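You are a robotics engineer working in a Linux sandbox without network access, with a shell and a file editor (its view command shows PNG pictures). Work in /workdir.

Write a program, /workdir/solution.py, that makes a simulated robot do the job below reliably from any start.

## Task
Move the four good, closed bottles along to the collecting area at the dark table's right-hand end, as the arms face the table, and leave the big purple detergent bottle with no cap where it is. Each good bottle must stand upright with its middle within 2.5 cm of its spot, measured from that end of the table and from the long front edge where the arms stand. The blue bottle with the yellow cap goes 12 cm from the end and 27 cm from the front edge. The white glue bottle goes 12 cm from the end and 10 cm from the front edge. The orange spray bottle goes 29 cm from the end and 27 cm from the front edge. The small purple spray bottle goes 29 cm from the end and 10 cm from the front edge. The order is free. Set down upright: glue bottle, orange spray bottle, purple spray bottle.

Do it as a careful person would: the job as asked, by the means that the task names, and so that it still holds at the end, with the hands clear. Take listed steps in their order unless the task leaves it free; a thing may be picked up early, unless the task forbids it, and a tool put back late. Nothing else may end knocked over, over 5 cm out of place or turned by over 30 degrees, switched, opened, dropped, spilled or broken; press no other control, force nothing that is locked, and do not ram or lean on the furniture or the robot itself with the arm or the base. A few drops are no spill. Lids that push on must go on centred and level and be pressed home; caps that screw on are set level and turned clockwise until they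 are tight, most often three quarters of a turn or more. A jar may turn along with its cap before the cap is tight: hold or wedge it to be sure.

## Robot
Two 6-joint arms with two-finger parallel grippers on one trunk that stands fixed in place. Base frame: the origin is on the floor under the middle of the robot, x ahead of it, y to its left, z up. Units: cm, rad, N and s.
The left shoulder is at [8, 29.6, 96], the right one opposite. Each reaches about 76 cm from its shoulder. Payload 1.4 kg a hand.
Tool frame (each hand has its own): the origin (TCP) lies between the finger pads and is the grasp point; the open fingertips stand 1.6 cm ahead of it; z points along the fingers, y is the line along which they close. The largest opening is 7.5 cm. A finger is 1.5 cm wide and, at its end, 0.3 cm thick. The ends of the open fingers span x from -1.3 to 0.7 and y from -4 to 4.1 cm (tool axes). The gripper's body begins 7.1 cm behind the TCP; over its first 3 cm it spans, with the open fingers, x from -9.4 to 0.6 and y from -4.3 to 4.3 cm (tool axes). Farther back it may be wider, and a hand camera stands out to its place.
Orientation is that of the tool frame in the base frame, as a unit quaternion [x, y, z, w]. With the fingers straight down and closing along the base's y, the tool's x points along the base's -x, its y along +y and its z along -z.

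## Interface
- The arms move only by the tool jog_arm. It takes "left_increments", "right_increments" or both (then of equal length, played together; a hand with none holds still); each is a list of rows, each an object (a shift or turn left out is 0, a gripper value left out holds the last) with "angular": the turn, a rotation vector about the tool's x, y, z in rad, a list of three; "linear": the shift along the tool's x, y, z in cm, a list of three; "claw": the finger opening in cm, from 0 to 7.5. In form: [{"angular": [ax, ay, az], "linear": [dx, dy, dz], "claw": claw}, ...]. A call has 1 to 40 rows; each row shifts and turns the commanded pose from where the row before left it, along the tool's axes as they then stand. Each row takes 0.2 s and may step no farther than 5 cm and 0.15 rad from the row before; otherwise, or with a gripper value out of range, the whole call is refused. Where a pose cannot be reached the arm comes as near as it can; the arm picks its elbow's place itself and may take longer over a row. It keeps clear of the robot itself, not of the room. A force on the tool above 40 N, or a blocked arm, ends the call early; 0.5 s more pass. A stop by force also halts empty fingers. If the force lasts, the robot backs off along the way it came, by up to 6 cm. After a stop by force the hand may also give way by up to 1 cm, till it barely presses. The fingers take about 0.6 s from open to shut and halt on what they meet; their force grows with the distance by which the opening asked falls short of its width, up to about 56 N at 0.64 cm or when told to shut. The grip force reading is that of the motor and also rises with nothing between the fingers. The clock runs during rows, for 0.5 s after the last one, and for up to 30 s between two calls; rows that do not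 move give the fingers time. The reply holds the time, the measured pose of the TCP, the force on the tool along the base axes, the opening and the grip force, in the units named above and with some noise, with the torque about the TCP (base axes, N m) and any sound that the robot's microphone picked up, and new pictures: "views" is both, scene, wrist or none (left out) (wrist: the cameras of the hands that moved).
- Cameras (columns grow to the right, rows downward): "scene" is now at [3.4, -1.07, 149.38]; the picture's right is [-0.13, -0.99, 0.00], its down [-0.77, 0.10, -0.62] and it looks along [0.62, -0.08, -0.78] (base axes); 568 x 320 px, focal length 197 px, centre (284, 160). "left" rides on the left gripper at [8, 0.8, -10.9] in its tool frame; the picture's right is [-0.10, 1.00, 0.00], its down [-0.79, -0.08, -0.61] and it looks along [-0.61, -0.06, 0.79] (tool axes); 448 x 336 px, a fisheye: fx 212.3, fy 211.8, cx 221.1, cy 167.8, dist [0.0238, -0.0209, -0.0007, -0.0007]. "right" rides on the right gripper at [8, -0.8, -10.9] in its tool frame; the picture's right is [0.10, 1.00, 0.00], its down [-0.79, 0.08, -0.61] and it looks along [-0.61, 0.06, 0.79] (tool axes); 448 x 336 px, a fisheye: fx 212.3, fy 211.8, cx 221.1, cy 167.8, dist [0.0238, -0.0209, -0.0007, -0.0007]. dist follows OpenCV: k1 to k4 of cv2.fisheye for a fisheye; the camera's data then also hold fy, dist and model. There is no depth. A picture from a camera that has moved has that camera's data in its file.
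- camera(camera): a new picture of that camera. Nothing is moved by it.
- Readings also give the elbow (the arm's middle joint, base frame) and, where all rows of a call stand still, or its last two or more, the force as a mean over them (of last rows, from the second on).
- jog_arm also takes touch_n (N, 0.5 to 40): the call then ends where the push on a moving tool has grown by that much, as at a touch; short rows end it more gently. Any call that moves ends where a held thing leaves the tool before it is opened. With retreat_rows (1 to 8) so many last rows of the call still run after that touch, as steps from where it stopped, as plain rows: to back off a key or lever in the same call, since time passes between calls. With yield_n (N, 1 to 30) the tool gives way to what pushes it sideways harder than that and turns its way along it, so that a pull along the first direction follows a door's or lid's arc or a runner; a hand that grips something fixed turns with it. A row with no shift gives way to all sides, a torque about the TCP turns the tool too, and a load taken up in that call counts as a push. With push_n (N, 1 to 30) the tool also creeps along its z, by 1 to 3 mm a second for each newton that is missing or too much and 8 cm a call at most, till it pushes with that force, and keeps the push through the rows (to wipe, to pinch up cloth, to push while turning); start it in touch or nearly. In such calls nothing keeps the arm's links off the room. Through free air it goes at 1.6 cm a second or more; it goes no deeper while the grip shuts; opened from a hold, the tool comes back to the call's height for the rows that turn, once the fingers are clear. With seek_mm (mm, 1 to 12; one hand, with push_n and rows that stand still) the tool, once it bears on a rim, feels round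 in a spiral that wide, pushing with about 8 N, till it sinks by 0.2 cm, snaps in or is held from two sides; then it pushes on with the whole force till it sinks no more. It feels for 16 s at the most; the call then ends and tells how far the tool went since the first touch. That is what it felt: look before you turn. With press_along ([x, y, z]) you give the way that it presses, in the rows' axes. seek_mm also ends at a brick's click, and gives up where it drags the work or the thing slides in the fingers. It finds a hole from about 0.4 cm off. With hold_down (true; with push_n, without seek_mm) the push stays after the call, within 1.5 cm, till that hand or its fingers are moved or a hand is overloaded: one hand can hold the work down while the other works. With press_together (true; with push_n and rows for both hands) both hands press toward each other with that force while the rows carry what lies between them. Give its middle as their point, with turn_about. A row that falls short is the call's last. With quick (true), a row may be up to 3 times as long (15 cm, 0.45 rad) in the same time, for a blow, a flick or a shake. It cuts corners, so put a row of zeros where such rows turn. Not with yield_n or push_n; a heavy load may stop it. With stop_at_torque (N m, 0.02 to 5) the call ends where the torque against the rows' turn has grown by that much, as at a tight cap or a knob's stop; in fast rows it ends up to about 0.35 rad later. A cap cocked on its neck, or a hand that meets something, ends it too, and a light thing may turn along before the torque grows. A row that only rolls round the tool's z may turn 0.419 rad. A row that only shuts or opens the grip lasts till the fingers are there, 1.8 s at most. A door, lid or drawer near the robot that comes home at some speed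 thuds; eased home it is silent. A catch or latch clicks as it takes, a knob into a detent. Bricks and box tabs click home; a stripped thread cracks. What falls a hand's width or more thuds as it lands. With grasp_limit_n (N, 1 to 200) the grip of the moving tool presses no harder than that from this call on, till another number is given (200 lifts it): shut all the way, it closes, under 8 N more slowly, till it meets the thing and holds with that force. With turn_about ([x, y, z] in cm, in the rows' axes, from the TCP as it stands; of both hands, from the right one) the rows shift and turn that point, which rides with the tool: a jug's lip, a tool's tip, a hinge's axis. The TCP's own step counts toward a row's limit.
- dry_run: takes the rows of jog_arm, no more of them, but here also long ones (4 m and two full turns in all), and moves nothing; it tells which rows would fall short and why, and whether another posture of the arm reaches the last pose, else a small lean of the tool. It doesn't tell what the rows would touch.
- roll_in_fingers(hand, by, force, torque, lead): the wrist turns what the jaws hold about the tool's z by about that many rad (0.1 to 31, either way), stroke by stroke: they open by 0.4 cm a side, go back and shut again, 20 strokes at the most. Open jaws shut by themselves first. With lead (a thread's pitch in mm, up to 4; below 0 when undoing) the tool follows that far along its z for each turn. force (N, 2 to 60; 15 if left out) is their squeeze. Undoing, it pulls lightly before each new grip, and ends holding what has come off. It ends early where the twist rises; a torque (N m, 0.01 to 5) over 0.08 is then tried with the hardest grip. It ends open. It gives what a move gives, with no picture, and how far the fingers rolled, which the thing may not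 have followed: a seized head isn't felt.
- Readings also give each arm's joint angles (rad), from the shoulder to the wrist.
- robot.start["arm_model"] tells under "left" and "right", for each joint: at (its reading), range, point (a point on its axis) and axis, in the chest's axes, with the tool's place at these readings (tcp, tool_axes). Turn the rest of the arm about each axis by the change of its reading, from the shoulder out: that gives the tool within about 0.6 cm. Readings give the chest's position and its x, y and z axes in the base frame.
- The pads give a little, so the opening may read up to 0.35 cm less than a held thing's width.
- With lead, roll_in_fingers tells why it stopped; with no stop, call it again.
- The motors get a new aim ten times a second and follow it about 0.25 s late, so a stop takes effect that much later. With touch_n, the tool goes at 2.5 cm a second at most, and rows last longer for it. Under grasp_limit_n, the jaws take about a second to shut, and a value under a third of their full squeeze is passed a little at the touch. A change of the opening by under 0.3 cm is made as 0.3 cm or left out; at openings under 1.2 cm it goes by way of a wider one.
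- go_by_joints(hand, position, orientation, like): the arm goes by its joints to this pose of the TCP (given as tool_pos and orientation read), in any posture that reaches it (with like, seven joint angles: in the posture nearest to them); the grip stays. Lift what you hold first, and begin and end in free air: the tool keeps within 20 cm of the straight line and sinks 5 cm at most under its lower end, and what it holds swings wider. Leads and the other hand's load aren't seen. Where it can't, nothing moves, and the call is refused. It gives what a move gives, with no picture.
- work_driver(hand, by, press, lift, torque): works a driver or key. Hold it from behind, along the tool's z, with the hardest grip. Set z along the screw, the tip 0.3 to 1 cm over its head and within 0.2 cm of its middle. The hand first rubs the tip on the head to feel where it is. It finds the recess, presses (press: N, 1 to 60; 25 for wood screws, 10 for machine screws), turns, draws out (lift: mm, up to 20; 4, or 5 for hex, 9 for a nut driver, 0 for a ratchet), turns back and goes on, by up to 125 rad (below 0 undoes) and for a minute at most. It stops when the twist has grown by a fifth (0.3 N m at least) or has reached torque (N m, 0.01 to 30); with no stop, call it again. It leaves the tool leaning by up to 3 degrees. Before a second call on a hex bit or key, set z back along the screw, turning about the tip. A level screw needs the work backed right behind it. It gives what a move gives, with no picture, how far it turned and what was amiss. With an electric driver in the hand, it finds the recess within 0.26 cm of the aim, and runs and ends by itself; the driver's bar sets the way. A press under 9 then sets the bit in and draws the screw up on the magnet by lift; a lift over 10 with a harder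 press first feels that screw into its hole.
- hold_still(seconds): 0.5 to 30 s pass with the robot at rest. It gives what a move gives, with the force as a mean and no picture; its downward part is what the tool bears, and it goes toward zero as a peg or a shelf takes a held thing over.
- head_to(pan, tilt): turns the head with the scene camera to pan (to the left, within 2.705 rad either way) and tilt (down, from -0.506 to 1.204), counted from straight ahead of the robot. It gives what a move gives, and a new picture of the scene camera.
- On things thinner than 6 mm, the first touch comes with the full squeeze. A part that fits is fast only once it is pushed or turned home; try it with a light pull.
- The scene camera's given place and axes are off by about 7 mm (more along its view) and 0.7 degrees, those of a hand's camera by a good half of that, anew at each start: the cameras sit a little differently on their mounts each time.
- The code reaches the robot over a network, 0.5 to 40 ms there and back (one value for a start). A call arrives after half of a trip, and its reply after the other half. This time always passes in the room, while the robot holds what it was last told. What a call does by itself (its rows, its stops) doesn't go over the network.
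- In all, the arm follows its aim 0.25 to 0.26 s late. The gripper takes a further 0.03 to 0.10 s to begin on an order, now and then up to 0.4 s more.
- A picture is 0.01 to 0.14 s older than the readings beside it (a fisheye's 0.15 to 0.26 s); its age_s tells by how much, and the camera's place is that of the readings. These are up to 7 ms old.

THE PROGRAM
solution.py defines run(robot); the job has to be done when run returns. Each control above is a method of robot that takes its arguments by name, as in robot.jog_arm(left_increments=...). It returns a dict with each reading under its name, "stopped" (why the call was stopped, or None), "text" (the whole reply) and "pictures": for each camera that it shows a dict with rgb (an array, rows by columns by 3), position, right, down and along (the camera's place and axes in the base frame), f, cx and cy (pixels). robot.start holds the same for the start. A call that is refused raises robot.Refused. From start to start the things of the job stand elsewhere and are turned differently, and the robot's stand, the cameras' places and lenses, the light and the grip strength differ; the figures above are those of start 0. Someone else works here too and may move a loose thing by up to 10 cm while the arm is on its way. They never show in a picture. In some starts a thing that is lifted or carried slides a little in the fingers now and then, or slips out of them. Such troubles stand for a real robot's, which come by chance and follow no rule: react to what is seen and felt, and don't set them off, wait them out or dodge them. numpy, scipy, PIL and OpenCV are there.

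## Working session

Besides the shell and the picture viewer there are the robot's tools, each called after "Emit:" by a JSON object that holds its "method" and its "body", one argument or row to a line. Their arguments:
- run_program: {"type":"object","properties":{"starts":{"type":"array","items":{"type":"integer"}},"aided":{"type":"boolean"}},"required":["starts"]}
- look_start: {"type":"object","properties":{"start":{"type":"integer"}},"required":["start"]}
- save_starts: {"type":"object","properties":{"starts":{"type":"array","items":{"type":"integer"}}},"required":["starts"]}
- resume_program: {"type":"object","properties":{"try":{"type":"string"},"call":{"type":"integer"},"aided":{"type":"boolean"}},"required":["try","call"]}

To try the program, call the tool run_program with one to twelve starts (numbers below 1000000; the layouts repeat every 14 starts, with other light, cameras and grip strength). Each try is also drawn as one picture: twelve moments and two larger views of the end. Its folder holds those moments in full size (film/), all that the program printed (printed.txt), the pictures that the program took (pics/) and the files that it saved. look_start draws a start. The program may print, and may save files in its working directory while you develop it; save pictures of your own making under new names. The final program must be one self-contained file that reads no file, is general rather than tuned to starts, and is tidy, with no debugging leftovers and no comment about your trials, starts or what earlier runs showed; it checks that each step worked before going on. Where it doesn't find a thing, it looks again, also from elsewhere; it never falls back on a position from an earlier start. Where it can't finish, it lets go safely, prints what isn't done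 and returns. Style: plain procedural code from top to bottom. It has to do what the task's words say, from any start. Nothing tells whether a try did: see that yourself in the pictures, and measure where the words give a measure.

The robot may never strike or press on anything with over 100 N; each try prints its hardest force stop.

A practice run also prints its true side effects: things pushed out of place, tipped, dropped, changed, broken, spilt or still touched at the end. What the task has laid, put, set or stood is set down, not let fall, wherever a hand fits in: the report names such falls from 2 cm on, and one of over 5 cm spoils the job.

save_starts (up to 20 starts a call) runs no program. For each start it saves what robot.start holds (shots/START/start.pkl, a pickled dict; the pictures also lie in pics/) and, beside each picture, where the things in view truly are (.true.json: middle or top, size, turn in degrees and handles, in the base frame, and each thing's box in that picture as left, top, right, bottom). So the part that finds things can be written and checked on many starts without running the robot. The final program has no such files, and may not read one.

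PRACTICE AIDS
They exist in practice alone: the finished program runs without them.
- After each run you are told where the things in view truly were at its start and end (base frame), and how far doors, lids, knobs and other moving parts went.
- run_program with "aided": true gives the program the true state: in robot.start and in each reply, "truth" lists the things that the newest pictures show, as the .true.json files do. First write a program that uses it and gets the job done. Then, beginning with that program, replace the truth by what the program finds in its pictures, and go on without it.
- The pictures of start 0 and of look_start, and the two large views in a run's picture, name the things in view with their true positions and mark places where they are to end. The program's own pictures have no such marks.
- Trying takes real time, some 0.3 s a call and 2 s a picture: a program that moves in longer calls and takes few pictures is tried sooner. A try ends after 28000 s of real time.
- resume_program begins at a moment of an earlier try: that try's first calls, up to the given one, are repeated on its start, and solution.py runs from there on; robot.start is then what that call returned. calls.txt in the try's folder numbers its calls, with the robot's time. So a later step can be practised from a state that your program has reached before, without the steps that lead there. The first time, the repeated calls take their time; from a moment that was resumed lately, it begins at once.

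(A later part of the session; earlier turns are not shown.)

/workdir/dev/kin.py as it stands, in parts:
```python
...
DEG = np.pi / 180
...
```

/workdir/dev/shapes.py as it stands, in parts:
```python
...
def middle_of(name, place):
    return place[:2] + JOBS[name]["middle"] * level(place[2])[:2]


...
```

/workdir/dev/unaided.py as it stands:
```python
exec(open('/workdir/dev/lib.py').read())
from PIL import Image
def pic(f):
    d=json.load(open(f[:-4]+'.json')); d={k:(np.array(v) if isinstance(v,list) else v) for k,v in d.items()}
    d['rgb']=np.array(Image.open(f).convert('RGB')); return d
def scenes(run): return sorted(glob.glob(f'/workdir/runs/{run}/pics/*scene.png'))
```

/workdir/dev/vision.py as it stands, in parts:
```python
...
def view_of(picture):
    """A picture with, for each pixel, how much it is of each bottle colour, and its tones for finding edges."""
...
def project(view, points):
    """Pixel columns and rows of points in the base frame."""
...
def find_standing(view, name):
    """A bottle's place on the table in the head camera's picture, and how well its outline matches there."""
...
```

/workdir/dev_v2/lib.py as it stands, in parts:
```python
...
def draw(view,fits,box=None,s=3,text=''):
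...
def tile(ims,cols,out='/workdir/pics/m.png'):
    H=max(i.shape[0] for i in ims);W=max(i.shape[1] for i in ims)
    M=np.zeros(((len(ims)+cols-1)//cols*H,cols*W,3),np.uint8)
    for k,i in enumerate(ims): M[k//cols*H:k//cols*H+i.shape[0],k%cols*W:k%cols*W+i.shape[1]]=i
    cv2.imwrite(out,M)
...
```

Emit:
{"method": "run_program", "body": {
  "starts": [306,307,308,309,310,311,312,313,314,315,318,319]
}}

```text
start 306: the program ran to its end; ended at 305 s after 188 calls; force stops 0; side effects: none; picture: runs/014_start306/film.png
truly, at the start (base frame, cm): fabric softener middle [54.6, 8.8, 93.1], turned -90.0 degrees; table right end top [53.5, -19.0, 80.0], turned -90.0 degrees; glue bottle middle [43.3, 7.2, 88.7], turned 33.0 degrees; stain spray bottle middle [52.7, 35.6, 91.2], turned -90.0 degrees; linen spray bottle middle [41.6, 33.7, 91.2], turned -90.0 degrees; linen spray bottle trigger middle [41.6, 36.8, 98.0], turned to -0.0 degrees (shut 0.0, open 20.0); stain spray bottle trigger middle [52.7, 38.7, 98.0], turned to -0.0 degrees (shut 0.0, open 20.0); lid middle [54.6, 8.8, 104.8], turned -90.0 degrees; chevron reflector middle [65.4, 17.0, 80.0], its own corners [[62.7, 20.8, 80.0], [62.7, 13.2, 80.0], [69.0, 17.0, 80.0], [69.0, 17.0, 80.0]], 100% lying open; laundry detergent middle [54.0, 52.7, 94.1], turned -90.0 degrees
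truly, at the end (base frame, cm): fabric softener middle [61.5, -26.7, 93.2], turned -123.0 degrees; table right end top [53.5, -19.0, 80.0], turned -90.0 degrees; glue bottle middle [44.6, -25.6, 88.8], turned 6.0 degrees; stain spray bottle middle [61.6, -9.1, 91.2], turned 158.0 degrees; linen spray bottle middle [44.0, -9.0, 91.2], turned 139.0 degrees; laundry detergent middle [54.0, 52.7, 94.1], turned -90.0 degrees; linen spray bottle trigger middle [46.3, -11.0, 98.0], turned to -0.0 degrees (shut 0.0, open 20.0); lid middle [61.5, -26.7, 104.9], turned -123.0 degrees
truly, parts that move: linen spray bottle trigger turns from 0 (shut) to 20 (open) degrees: -0 at the start, -0 to -0 on the way, -0 at the end; stain spray bottle trigger turns from 0 (shut) to 20 (open) degrees: -0 at the start, -0 to -0 on the way, -0 at the end

start 307: the program ran to its end; ended at 455 s after 266 calls; force stops 0; side effects: none; picture: runs/014_start307/film.png
truly, at the start (base frame, cm): fabric softener middle [73.2, 7.2, 93.1], turned -90.0 degrees; table right end top [58.5, -14.0, 80.0], turned -90.0 degrees; glue bottle middle [46.6, 9.2, 88.7], turned -178.0 degrees; stain spray bottle middle [62.2, 25.0, 91.2], turned -90.0 degrees; linen spray bottle middle [48.8, 22.8, 91.2], turned -90.0 degrees; laundry detergent middle [59.0, 42.8, 94.1], turned -90.0 degrees; chevron reflector middle [70.4, 22.0, 80.0], its own corners [[67.7, 25.8, 80.0], [67.7, 18.2, 80.0], [74.0, 22.0, 80.0], [74.0, 22.0, 80.0]], 100% lying open
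truly, at the end (base frame, cm): fabric softener middle [66.3, -21.1, 93.1], turned -133.0 degrees; table right end top [58.5, -14.0, 80.0], turned -90.0 degrees; glue bottle middle [49.5, -21.5, 88.8], turned 156.0 degrees; stain spray bottle middle [65.6, -4.8, 91.2], turned 117.0 degrees; linen spray bottle middle [49.0, -4.0, 91.2], turned -142.0 degrees; laundry detergent middle [59.0, 42.8, 94.1], turned -90.0 degrees
truly, parts that move: linen spray bottle trigger turns from 0 (shut) to 20 (open) degrees: -0 at the start, -0 to -0 on the way, -0 at the end; stain spray bottle trigger turns from 0 (shut) to 20 (open) degrees: -0 at the start, -0 to -0 on the way, -0 at the end

start 308: the program ran to its end; ended at 287 s after 174 calls; force stops 0; side effects: none; picture: runs/014_start308/film.png
truly, at the start (base frame, cm): fabric softener middle [58.2, 15.8, 93.1], turned -90.0 degrees; table right end top [58.5, -24.0, 80.0], turned -90.0 degrees; glue bottle middle [46.6, 18.8, 88.7], turned 30.0 degrees; stain spray bottle middle [61.9, 34.8, 91.2], turned -90.0 degrees; linen spray bottle middle [45.0, 33.0, 91.2], turned -90.0 degrees; linen spray bottle trigger middle [45.0, 36.1, 98.0], turned to -0.0 degrees (shut 0.0, open 20.0); lid middle [58.2, 15.8, 104.8], turned -90.0 degrees; stain spray bottle trigger middle [61.9, 37.9, 98.0], turned to -0.0 degrees (shut 0.0, open 20.0); laundry detergent middle [59.0, 51.0, 94.1], turned -90.0 degrees; chevron reflector middle [70.4, 12.0, 80.0], its own corners [[67.7, 15.8, 80.0], [67.7, 8.2, 80.0], [74.0, 12.0, 80.0], [74.0, 12.0, 80.0]], 100% lying open
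truly, at the end (base frame, cm): fabric softener middle [65.8, -30.7, 93.1], turned -131.0 degrees; table right end top [58.5, -24.0, 80.0], turned -90.0 degrees; glue bottle middle [48.5, -30.8, 88.7], turned -22.0 degrees; stain spray bottle middle [65.3, -15.3, 91.2], turned 143.0 degrees; linen spray bottle middle [48.1, -15.2, 91.2], turned 137.0 degrees; linen spray bottle trigger middle [50.3, -17.3, 98.0], turned to -0.0 degrees (shut 0.0, open 20.0); laundry detergent middle [59.0, 51.0, 94.1], turned -90.0 degrees; lid middle [65.8, -30.7, 104.8], turned -131.0 degrees
truly, parts that move: linen spray bottle trigger turns from 0 (shut) to 20 (open) degrees: -0 at the start, -0 to -0 on the way, -0 at the end; stain spray bottle trigger turns from 0 (shut) to 20 (open) degrees: -0 at the start, -0 to -0 on the way, -0 at the end

start 309: the program ran to its end; ended at 386 s after 229 calls; force stops 0; side effects: none; picture: runs/014_start309/film.png
truly, at the start (base frame, cm): fabric softener middle [52.0, 23.4, 93.1], turned -90.0 degrees; table right end top [53.5, -19.0, 80.0], turned -90.0 degrees; glue bottle middle [42.5, 28.9, 88.7], turned 179.0 degrees; stain spray bottle middle [57.1, 39.5, 91.2], turned -90.0 degrees; linen spray bottle middle [43.4, 42.1, 91.2], turned -90.0 degrees; linen spray bottle trigger middle [43.4, 45.2, 98.0], turned to -0.0 degrees (shut 0.0, open 20.0); lid middle [52.0, 23.4, 104.8], turned -90.0 degrees; stain spray bottle trigger middle [57.1, 42.6, 98.0], turned to -0.0 degrees (shut 0.0, open 20.0); chevron reflector middle [65.4, 17.0, 80.0], its own corners [[62.7, 20.8, 80.0], [62.7, 13.2, 80.0], [69.0, 17.0, 80.0], [69.0, 17.0, 80.0]], 100% lying open; laundry detergent middle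 [54.0, 61.5, 94.1], turned -90.0 degrees
truly, at the end (base frame, cm): fabric softener middle [60.6, -26.4, 93.1], turned -133.0 degrees; table right end top [53.5, -19.0, 80.0], turned -90.0 degrees; glue bottle middle [45.0, -25.4, 88.8], turned 89.0 degrees; stain spray bottle middle [61.7, -9.1, 91.2], turned 154.0 degrees; linen spray bottle middle [44.0, -9.4, 91.2], turned 128.0 degrees; laundry detergent middle [54.0, 61.5, 94.1], turned -90.0 degrees; lid middle [60.6, -26.4, 104.8], turned -133.0 degrees
truly, parts that move: linen spray bottle trigger turns from 0 (shut) to 20 (open) degrees: -0 at the start, -0 to -0 on the way, -0 at the end; stain spray bottle trigger turns from 0 (shut) to 20 (open) degrees: -0 at the start, -0 to -0 on the way, -0 at the end

start 310: the program ran to its end; ended at 386 s after 223 calls; force stops 0; side effects: none; picture: runs/014_start310/film.png
truly, at the start (base frame, cm): fabric softener middle [51.8, 8.7, 93.1], turned -90.0 degrees; table right end top [58.5, -19.0, 80.0], turned -90.0 degrees; glue bottle middle [47.2, 19.9, 88.7], turned 2.0 degrees; stain spray bottle middle [59.8, 33.5, 91.2], turned -90.0 degrees; linen spray bottle middle [47.4, 32.6, 91.2], turned -90.0 degrees; linen spray bottle trigger middle [47.4, 35.7, 98.0], turned to -0.0 degrees (shut 0.0, open 20.0); stain spray bottle trigger middle [59.8, 36.6, 98.0], turned to -0.0 degrees (shut 0.0, open 20.0); laundry detergent middle [59.0, 48.7, 94.1], turned -90.0 degrees; lid middle [51.8, 8.7, 104.8], turned -90.0 degrees; chevron reflector middle [70.4, 17.0, 80.0], its own corners [[67.7, 20.8, 80.0], [67.7, 13.2, 80.0], [74.0, 17.0, 80.0], [74.0, 17.0, 80.0]], 100% lying open
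truly, at the end (base frame, cm): fabric softener middle [66.1, -26.2, 93.2], turned -126.0 degrees; table right end top [58.5, -19.0, 80.0], turned -90.0 degrees; glue bottle middle [49.5, -26.5, 88.8], turned -47.0 degrees; stain spray bottle middle [65.4, -9.9, 91.2], turned 129.0 degrees; linen spray bottle middle [48.9, -9.3, 91.2], turned 140.0 degrees; laundry detergent middle [59.0, 48.7, 94.1], turned -90.0 degrees; linen spray bottle trigger middle [51.2, -11.3, 98.0], turned to -0.0 degrees (shut 0.0, open 20.0); lid middle [66.1, -26.2, 104.9], turned -126.0 degrees
truly, parts that move: linen spray bottle trigger turns from 0 (shut) to 20 (open) degrees: -0 at the start, -0 to -0 on the way, -0 at the end; stain spray bottle trigger turns from 0 (shut) to 20 (open) degrees: -0 at the start, -0 to -0 on the way, -0 at the end

start 311: the program ran to its end; ended at 341 s after 207 calls; force stops 0; side effects: none; picture: runs/014_start311/film.png
truly, at the start (base frame, cm): fabric softener middle [62.5, 13.9, 93.1], turned -90.0 degrees; table right end top [58.5, -19.0, 80.0], turned -90.0 degrees; glue bottle middle [45.9, 14.4, 88.7], turned -136.0 degrees; stain spray bottle middle [59.5, 40.6, 91.2], turned -90.0 degrees; linen spray bottle middle [45.2, 42.2, 91.2], turned -90.0 degrees; linen spray bottle trigger middle [45.2, 45.3, 98.0], turned to -0.0 degrees (shut 0.0, open 20.0); stain spray bottle trigger middle [59.5, 43.7, 98.0], turned to -0.0 degrees (shut 0.0, open 20.0); lid middle [62.5, 13.9, 104.8], turned -90.0 degrees; chevron reflector middle [70.4, 17.0, 80.0], its own corners [[67.7, 20.8, 80.0], [67.7, 13.2, 80.0], [74.0, 17.0, 80.0], [74.0, 17.0, 80.0]], 100% lying open; laundry detergent middle [59.0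, 59.2, 94.1], turned -90.0 degrees
truly, at the end (base frame, cm): fabric softener middle [65.9, -25.3, 93.1], turned -124.0 degrees; table right end top [58.5, -19.0, 80.0], turned -90.0 degrees; glue bottle middle [47.9, -25.3, 88.8], turned -178.0 degrees; stain spray bottle middle [67.1, -8.6, 91.2], turned 145.0 degrees; linen spray bottle middle [49.0, -7.7, 91.2], turned 135.0 degrees; laundry detergent middle [59.0, 59.2, 94.1], turned -90.0 degrees; linen spray bottle trigger middle [51.2, -9.9, 98.0], turned to -0.0 degrees (shut 0.0, open 20.0); lid middle [65.9, -25.3, 104.8], turned -124.0 degrees
truly, parts that move: linen spray bottle trigger turns from 0 (shut) to 20 (open) degrees: -0 at the start, -0 to -0 on the way, -0 at the end; stain spray bottle trigger turns from 0 (shut) to 20 (open) degrees: -0 at the start, -0 to -0 on the way, -0 at the end

start 312: the program ran to its end; ended at 340 s after 197 calls; force stops 0; side effects: none; picture: runs/014_start312/film.png
truly, at the start (base frame, cm): fabric softener middle [50.1, 23.2, 93.1], turned -90.0 degrees; table right end top [53.5, -19.0, 80.0], turned -90.0 degrees; glue bottle middle [41.8, 14.9, 88.7], turned -163.0 degrees; stain spray bottle middle [50.5, 37.1, 91.2], turned -90.0 degrees; linen spray bottle middle [41.8, 40.1, 91.2], turned -90.0 degrees; linen spray bottle trigger middle [41.8, 43.2, 98.0], turned to -0.0 degrees (shut 0.0, open 20.0); stain spray bottle trigger middle [50.5, 40.2, 98.0], turned to -0.0 degrees (shut 0.0, open 20.0); lid middle [50.1, 23.2, 104.8], turned -90.0 degrees; laundry detergent middle [54.0, 55.9, 94.1], turned -90.0 degrees; chevron reflector middle [65.4, 17.0, 80.0], its own corners [[62.7, 20.8, 80.0], [62.7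, 13.2, 80.0], [69.0, 17.0, 80.0], [69.0, 17.0, 80.0]], 100% lying open
truly, at the end (base frame, cm): fabric softener middle [61.0, -26.0, 93.1], turned -166.0 degrees; table right end top [53.5, -19.0, 80.0], turned -90.0 degrees; glue bottle middle [44.5, -25.6, 88.8], turned 167.0 degrees; stain spray bottle middle [60.3, -8.0, 91.2], turned 127.0 degrees; linen spray bottle middle [43.9, -8.7, 91.2], turned 137.0 degrees; laundry detergent middle [54.0, 55.9, 94.1], turned -90.0 degrees; lid middle [61.0, -26.0, 104.8], turned -166.0 degrees; linen spray bottle trigger middle [46.1, -10.8, 98.0], turned to -0.0 degrees (shut 0.0, open 20.0)
truly, parts that move: linen spray bottle trigger turns from 0 (shut) to 20 (open) degrees: -0 at the start, -0 to -0 on the way, -0 at the end; stain spray bottle trigger turns from 0 (shut) to 20 (open) degrees: -0 at the start, -0 to -0 on the way, -0 at the end

start 313: the program ran to its end; ended at 529 s after 321 calls; force stops 0; side effects: none; picture: runs/014_start313/film.png
truly, at the start (base frame, cm): fabric softener middle [69.2, 4.4, 93.1], turned -90.0 degrees; table right end top [53.5, -19.0, 80.0], turned -90.0 degrees; glue bottle middle [41.9, 5.5, 88.7], turned 71.0 degrees; stain spray bottle middle [57.4, 14.2, 91.2], turned -90.0 degrees; linen spray bottle middle [42.4, 19.1, 91.2], turned -90.0 degrees; linen spray bottle trigger middle [42.4, 22.2, 98.0], turned to -0.0 degrees (shut 0.0, open 20.0); laundry detergent middle [54.0, 38.4, 94.1], turned -90.0 degrees; stain spray bottle trigger middle [57.4, 17.3, 98.0], turned to -0.0 degrees (shut 0.0, open 20.0); chevron reflector middle [65.4, 17.0, 80.0], its own corners [[62.7, 20.8, 80.0], [62.7, 13.2, 80.0], [69.0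, 17.0, 80.0], [69.0, 17.0, 80.0]], 100% lying open; lid middle [69.2, 4.4, 104.8], turned -90.0 degrees
truly, at the end (base frame, cm): fabric softener middle [60.7, -25.7, 93.1], turned -115.0 degrees; table right end top [53.5, -19.0, 80.0], turned -90.0 degrees; glue bottle middle [44.1, -25.8, 88.7], turned 45.0 degrees; stain spray bottle middle [61.8, -8.8, 91.2], turned -148.0 degrees; linen spray bottle middle [44.0, -9.2, 91.2], turned -146.0 degrees; laundry detergent middle [54.0, 38.4, 94.1], turned -90.0 degrees; lid middle [60.7, -25.7, 104.8], turned -115.0 degrees; linen spray bottle trigger middle [46.6, -7.5, 98.0], turned to -0.0 degrees (shut 0.0, open 20.0)
truly, parts that move: linen spray bottle trigger turns from 0 (shut) to 20 (open) degrees: -0 at the start, -0 to -0 on the way, -0 at the end; stain spray bottle trigger turns from 0 (shut) to 20 (open) degrees: -0 at the start, -0 to -0 on the way, -0 at the end

start 314: the program ran to its end; ended at 304 s after 174 calls; force stops 0; side effects: none; picture: runs/014_start314/film.png
truly, at the start (base frame, cm): fabric softener middle [60.2, 6.4, 93.1], turned -90.0 degrees; table right end top [53.5, -14.0, 80.0], turned -90.0 degrees; glue bottle middle [42.9, 7.3, 88.7], turned -148.0 degrees; stain spray bottle middle [51.7, 18.0, 91.2], turned -90.0 degrees; linen spray bottle middle [42.3, 18.6, 91.2], turned -90.0 degrees; linen spray bottle trigger middle [42.3, 21.7, 98.0], turned to -0.0 degrees (shut 0.0, open 20.0); laundry detergent middle [54.0, 36.0, 94.1], turned -90.0 degrees; stain spray bottle trigger middle [51.7, 21.1, 98.0], turned to -0.0 degrees (shut 0.0, open 20.0); chevron reflector middle [65.4, 22.0, 80.0], its own corners [[62.7, 25.8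, 80.0], [62.7, 18.2, 80.0], [69.0, 22.0, 80.0], [69.0, 22.0, 80.0]], 100% lying open; lid middle [60.2, 6.4, 104.8], turned -90.0 degrees
truly, at the end (base frame, cm): fabric softener middle [61.9, -20.8, 93.2], turned -109.0 degrees; table right end top [53.5, -14.0, 80.0], turned -90.0 degrees; glue bottle middle [43.7, -20.2, 88.7], turned 162.0 degrees; stain spray bottle middle [61.0, -3.0, 91.2], turned -157.0 degrees; linen spray bottle middle [43.7, -3.3, 91.2], turned -139.0 degrees; laundry detergent middle [54.0, 36.0, 94.1], turned -90.0 degrees; lid middle [61.9, -20.8, 104.8], turned -109.0 degrees
truly, parts that move: linen spray bottle trigger turns from 0 (shut) to 20 (open) degrees: -0 at the start, -0 to -0 on the way, -0 at the end; stain spray bottle trigger turns from 0 (shut) to 20 (open) degrees: -0 at the start, -0 to -0 on the way, -0 at the end

start 315: the program ran to its end; ended at 375 s after 226 calls; force stops 0; side effects: none; picture: runs/014_start315/film.png
truly, at the start (base frame, cm): fabric softener middle [49.7, 23.8, 93.1], turned -90.0 degrees; table right end top [53.5, -19.0, 80.0], turned -90.0 degrees; glue bottle middle [41.1, 27.2, 88.7], turned 102.0 degrees; stain spray bottle middle [55.5, 43.0, 91.2], turned -90.0 degrees; linen spray bottle middle [42.8, 42.4, 91.2], turned -90.0 degrees; lid middle [49.7, 23.8, 104.8], turned -90.0 degrees; linen spray bottle trigger middle [42.8, 45.5, 98.0], turned to -0.0 degrees (shut 0.0, open 20.0); stain spray bottle trigger middle [55.5, 46.1, 98.0], turned to -0.0 degrees (shut 0.0, open 20.0); chevron reflector middle [65.4, 17.0, 80.0], its own corners [[62.7, 20.8, 80.0], [62.7, 13.2, 80.0], [69.0, 17.0, 80.0], [69.0, 17.0, 80.0]], 100%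 lying open; laundry detergent middle [54.0, 59.0, 94.1], turned -90.0 degrees
truly, at the end (base frame, cm): fabric softener middle [61.2, -26.3, 93.1], turned -134.0 degrees; table right end top [53.5, -19.0, 80.0], turned -90.0 degrees; glue bottle middle [43.9, -26.9, 88.7], turned 77.0 degrees; stain spray bottle middle [60.0, -9.6, 91.2], turned 147.0 degrees; linen spray bottle middle [43.2, -10.1, 91.2], turned 137.0 degrees; laundry detergent middle [54.0, 59.0, 94.1], turned -90.0 degrees; linen spray bottle trigger middle [45.5, -12.2, 98.0], turned to -0.0 degrees (shut 0.0, open 20.0); lid middle [61.2, -26.3, 104.8], turned -134.0 degrees
truly, parts that move: linen spray bottle trigger turns from 0 (shut) to 20 (open) degrees: -0 at the start, -0 to -0 on the way, -0 at the end; stain spray bottle trigger turns from 0 (shut) to 20 (open) degrees: -0 at the start, -0 to -0 on the way, -0 at the end

start 318: the program ran to its end; ended at 340 s after 211 calls; force stops 0; side effects: none; picture: runs/014_start318/film.png
truly, at the start (base frame, cm): fabric softener middle [62.6, 11.8, 93.1], turned -90.0 degrees; table right end top [58.5, -19.0, 80.0], turned -90.0 degrees; glue bottle middle [49.6, 22.6, 88.7], turned 3.0 degrees; stain spray bottle middle [59.0, 34.9, 91.2], turned -90.0 degrees; linen spray bottle middle [49.2, 33.0, 91.2], turned -90.0 degrees; linen spray bottle trigger middle [49.2, 36.1, 98.0], turned to -0.0 degrees (shut 0.0, open 20.0); stain spray bottle trigger middle [59.0, 38.0, 98.0], turned to -0.0 degrees (shut 0.0, open 20.0); lid middle [62.6, 11.8, 104.8], turned -90.0 degrees; laundry detergent middle [59.0, 58.4, 94.1], turned -90.0 degrees; chevron reflector middle [70.4, 17.0, 80.0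], its own corners [[67.7, 20.8, 80.0], [67.7, 13.2, 80.0], [74.0, 17.0, 80.0], [74.0, 17.0, 80.0]], 100% lying open
truly, at the end (base frame, cm): fabric softener middle [65.1, -26.2, 93.2], turned -122.0 degrees; table right end top [58.5, -19.0, 80.0], turned -90.0 degrees; glue bottle middle [48.7, -25.4, 88.8], turned -45.0 degrees; stain spray bottle middle [66.3, -9.7, 91.2], turned 141.0 degrees; linen spray bottle middle [49.0, -10.5, 91.2], turned 137.0 degrees; laundry detergent middle [59.0, 58.4, 94.1], turned -90.0 degrees; linen spray bottle trigger middle [51.3, -12.6, 98.0], turned to -0.0 degrees (shut 0.0, open 20.0); lid middle [65.2, -26.2, 104.9], turned -122.0 degrees
truly, parts that move: linen spray bottle trigger turns from 0 (shut) to 20 (open) degrees: -0 at the start, -0 to -0 on the way, -0 at the end; stain spray bottle trigger turns from 0 (shut) to 20 (open) degrees: -0 at the start, -0 to -0 on the way, -0 at the end

start 319: the program ran to its end; ended at 489 s after 291 calls; force stops 0; side effects: none; picture: runs/014_start319/film.png
truly, at the start (base frame, cm): fabric softener middle [57.1, 22.0, 93.1], turned -90.0 degrees; table right end top [58.5, -19.0, 80.0], turned -90.0 degrees; glue bottle middle [45.8, 11.4, 88.7], turned -101.0 degrees; stain spray bottle middle [59.0, 40.9, 91.2], turned -90.0 degrees; linen spray bottle middle [47.5, 37.4, 91.2], turned -90.0 degrees; linen spray bottle trigger middle [47.5, 40.5, 98.0], turned to -0.0 degrees (shut 0.0, open 20.0); lid middle [57.1, 22.0, 104.8], turned -90.0 degrees; stain spray bottle trigger middle [59.0, 44.0, 98.0], turned to -0.0 degrees (shut 0.0, open 20.0); laundry detergent middle [59.0, 59.1, 94.1], turned -90.0 degrees; chevron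 reflector middle [70.4, 17.0, 80.0], its own corners [[67.7, 20.8, 80.0], [67.7, 13.2, 80.0], [74.0, 17.0, 80.0], [74.0, 17.0, 80.0]], 100% lying open
truly, at the end (base frame, cm): fabric softener middle [65.6, -26.0, 93.1], turned -135.0 degrees; table right end top [58.5, -19.0, 80.0], turned -90.0 degrees; glue bottle middle [48.8, -25.6, 88.7], turned -140.0 degrees; stain spray bottle middle [67.5, -9.0, 91.2], turned 126.0 degrees; linen spray bottle middle [49.0, -9.4, 91.2], turned 129.0 degrees; laundry detergent middle [59.0, 59.1, 94.1], turned -90.0 degrees; linen spray bottle trigger middle [51.0, -11.7, 98.0], turned to -0.0 degrees (shut 0.0, open 20.0); lid middle [65.6, -26.0, 104.8], turned -135.0 degrees
truly, parts that move: linen spray bottle trigger turns from 0 (shut) to 20 (open) degrees: -0 at the start, -0 to -0 on the way, -0 at the end; stain spray bottle trigger turns from 0 (shut) to 20 (open) degrees: -0 at the start, -0 to -0 on the way, -0 at the end
```

```bash
cd /workdir && cat > dev/score2.py <<'EOF'
import numpy as np
R={
306:((53.5,-19),(61.5,-26.7),(44.6,-25.6),(61.6,-9.1),(44.0,-9.0)),
307:((58.5,-14),(66.3,-21.1),(49.5,-21.5),(65.6,-4.8),(49.0,-4.0)),
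308:((58.5,-24),(65.8,-30.7),(48.5,-30.8),(65.3,-15.3),(48.1,-15.2)),
309:((53.5,-19),(60.6,-26.4),(45.0,-25.4),(61.7,-9.1),(44.0,-9.4)),
310:((58.5,-19),(66.1,-26.2),(49.5,-26.5),(65.4,-9.9),(48.9,-9.3)),
311:((58.5,-19),(65.9,-25.3),(47.9,-25.3),(67.1,-8.6),(49.0,-7.7)),
312:((53.5,-19),(61.0,-26.0),(44.5,-25.6),(60.3,-8.0),(43.9,-8.7)),
313:((53.5,-19),(60.7,-25.7),(44.1,-25.8),(61.8,-8.8),(44.0,-9.2)),
314:((53.5,-14),(61.9,-20.8),(43.7,-20.2),(61.0,-3.0),(43.7,-3.3)),
315:((53.5,-19),(61.2,-26.3),(43.9,-26.9),(60.0,-9.6),(43.2,-10.1)),
318:((58.5,-19),(65.1,-26.2),(48.7,-25.4),(66.3,-9.7),(49.0,-10.5)),
319:((58.5,-19),(65.6,-26.0),(48.8,-25.6),(67.5,-9.0),(49.0,-9.4)),
}
for s,(t,*b) in R.items():
    e=np.array(b)-(np.array(t)-[19.5,19]+[[27,12],[10,12],[27,29],[10,29]])
    print(s,np.linalg.norm(e,axis=1).round(2))
EOF
python3 dev/score2.py; echo printed:; cat runs/014_*/printed.txt; OMP_NUM_THREADS=1 python3 dev/story.py 014; md5sum solution.py runs/014_start306/solution.py
```

```text
306 [0.86 0.72 0.61 0.  ]
307 [0.32 0.71 0.89 0.  ]
308 [0.36 0.54 1.48 1.5 ]
309 [0.57 1.17 0.71 0.4 ]
310 [0.22 0.71 1.08 0.32]
311 [0.71 1.3  1.17 1.3 ]
312 [0.   0.64 1.22 0.32]
313 [0.42 0.22 0.82 0.2 ]
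314 [0.92 0.85 1.   0.76]
315 [0.36 0.91 1.17 1.36]
318 [0.92 0.67 0.76 1.5 ]
319 [0.4  0.45 1.5  0.4 ]
printed:
start306: R10 bl 36cm off1.9 | R7 bl 2cm off1.1 | L12 or 46cm off0.5 | R10 gl 33cm off0.7 | L12 pu 43cm off0.3
start307: L11 bl 28cm off24.5 | R9 bl 25cm off1.0 | R10 gl 32cm off1.3 | R10 pu 27cm off0.3 | L5 or 1cm off30.8 SLIPPED | L11 or 31cm off1.7 pu 1cm off0.8 | L8 or 2cm off0.2 pu 1cm off0.4
start308: R11 bl 47cm off0.5 | R12 gl 50cm off0.3 | L12 or 50cm off1.0 | L12 pu 48cm off1.1
start309: R12 bl 50cm off0.6 | L10 or 31cm off17.4 EARLY | L8 or 17cm off0.6 | L12 gl 55cm off1.3 | L12 pu 51cm off1.7 | L7 pu 2cm off0.3
start310: R10 bl 38cm off0.3 | R11 gl 47cm off1.1 | L11 pu 43cm off1.7 | L12 or 44cm off1.6 | L7 or 2cm off0.9 | L7 pu 2cm off0.1
start311: R11 bl 39cm off0.6 | L12 or 48cm off1.9 | L7 or 2cm off0.8 | R13 gl 40cm off1.0 | L12 pu 50cm off1.3
start312: R12 bl 47cm off3.2 | R7 bl 3cm off0.3 | R11 gl 40cm off0.7 | L12 pu 48cm off0.3 | L12 or 46cm off1.1
start313: R10 bl 33cm off2.0 | R7 bl 2cm off0.4 | R9 or 24cm off1.5 | R7 or 1cm off0.4 | R10 gl 33cm off1.4 | R7 gl 1cm off0.0 | R5 pu 1cm off27.5 SLIPPED | R5 SLIPPED | R10 pu 29cm off1.9 | R7 pu 2cm off0.4
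start314: R9 bl 26cm off1.0 | R10 or 22cm off1.0 | R10 gl 27cm off0.8 | R9 pu 20cm off1.5 | R7 pu 1cm off0.8
start315: R12 bl 51cm off0.4 | L12 or 53cm off1.0 | R5 SLIPPED | R12 gl 54cm off1.2 | L6 EARLY | L12 pu 52cm off1.1
start318: R13 bl 38cm off0.3 | R12 gl 52cm off2.2 | R7 gl 3cm off0.7 | L11 pu 44cm off1.1 | L12 or 45cm off0.6
start319: L11 bl 33cm off22.9 | R9 bl 24cm off1.8 | R7 bl 2cm off0.3 | R10 gl 40cm off2.0 | R7 gl 2cm off0.3 | L12 pu 46cm off1.9 | L12 or 50cm off1.3 | L7 pu 2cm off0.2
6f0729fb4f8396d5d1123f8ccd18307b  solution.py
6f0729fb4f8396d5d1123f8ccd18307b  runs/014_start306/solution.py
```

View /workdir/runs/014_start313/film.png

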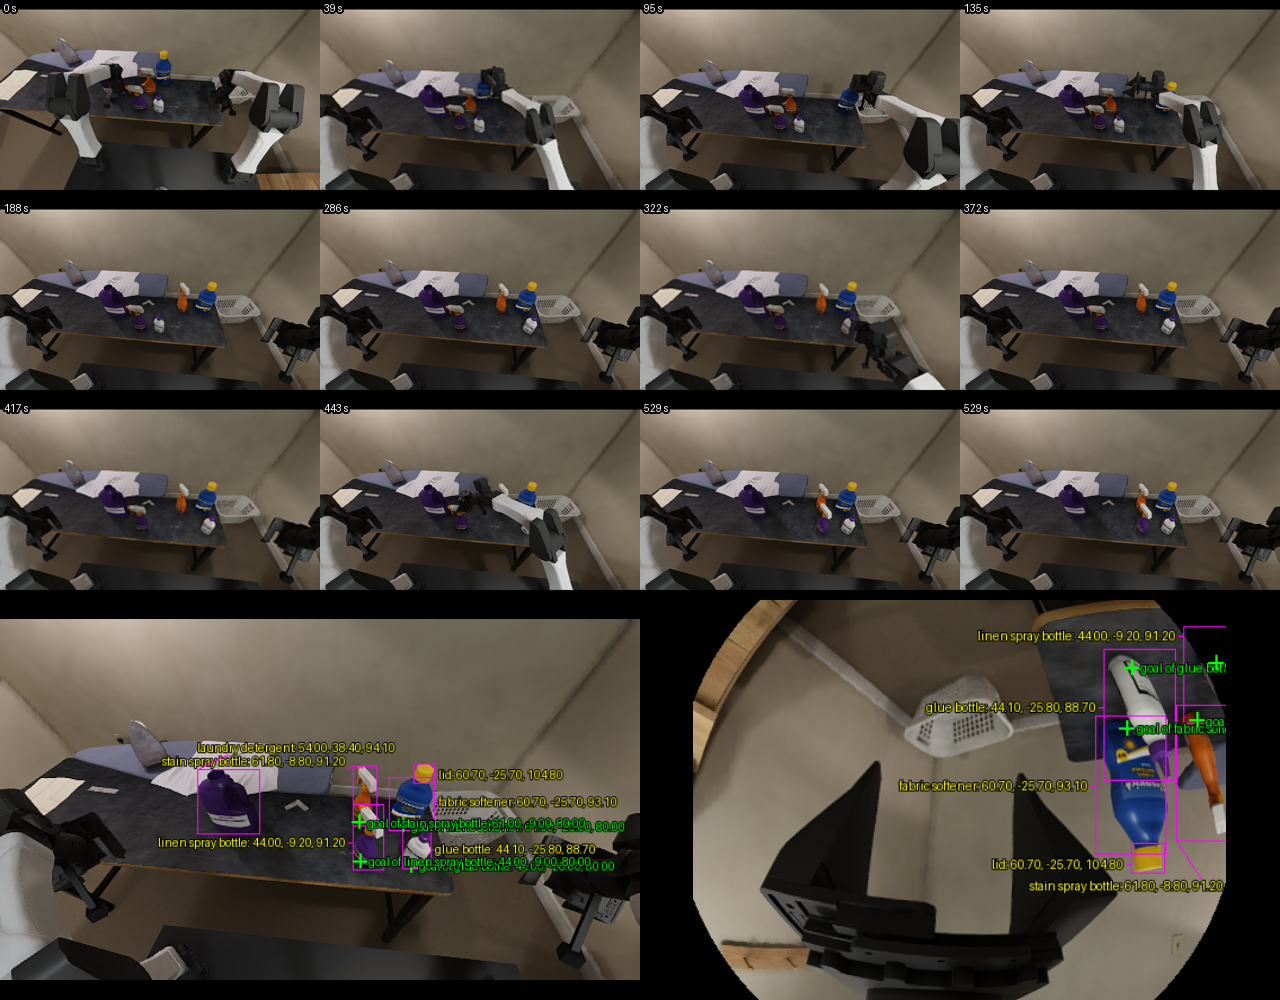

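```bash
cd /workdir && cat > /tmp/u6.py <<'EOF'
exec(open('/workdir/dev/unaided.py').read())
import os
run='014_start307'; calls=[l.split()[-1] for l in open(f'/workdir/runs/{run}/calls.txt') if l.strip()]
files=[f for f in sorted(glob.glob(f'/workdir/runs/{run}/pics/*.png')) if not os.path.basename(f).startswith('000')]
F=dict(zip([i for i,c in enumerate(calls) if c in('camera','head_to')],files)); ims=[]
for i in [i for i,c in enumerate(calls) if c=='head_to' and calls[i-1]=='jog_arm'][-4:]:
    v=view_of(pic(F[i+1])); p,m=find_standing(v,'purple sprayer'); print(i,middle_of('purple sprayer',p),round(p[2]/DEG),round(m,2))
    if not ims: u=project(v,np.r_[p[:2],92]).astype(int)
    ims.append(draw(v,[],(u[0]-30,u[1]-50,u[0]+30,u[1]+40),5,f'call {i}'))
tile(ims,4)
EOF
python3 /tmp/u6.py
```

```text
161 [50.02 -2.23] 45 0.62
184 [50.04 -2.21] 44 0.65
228 [49.61 -1.87] 59 0.62
264 [50.02 -2.21] 46 0.61
```

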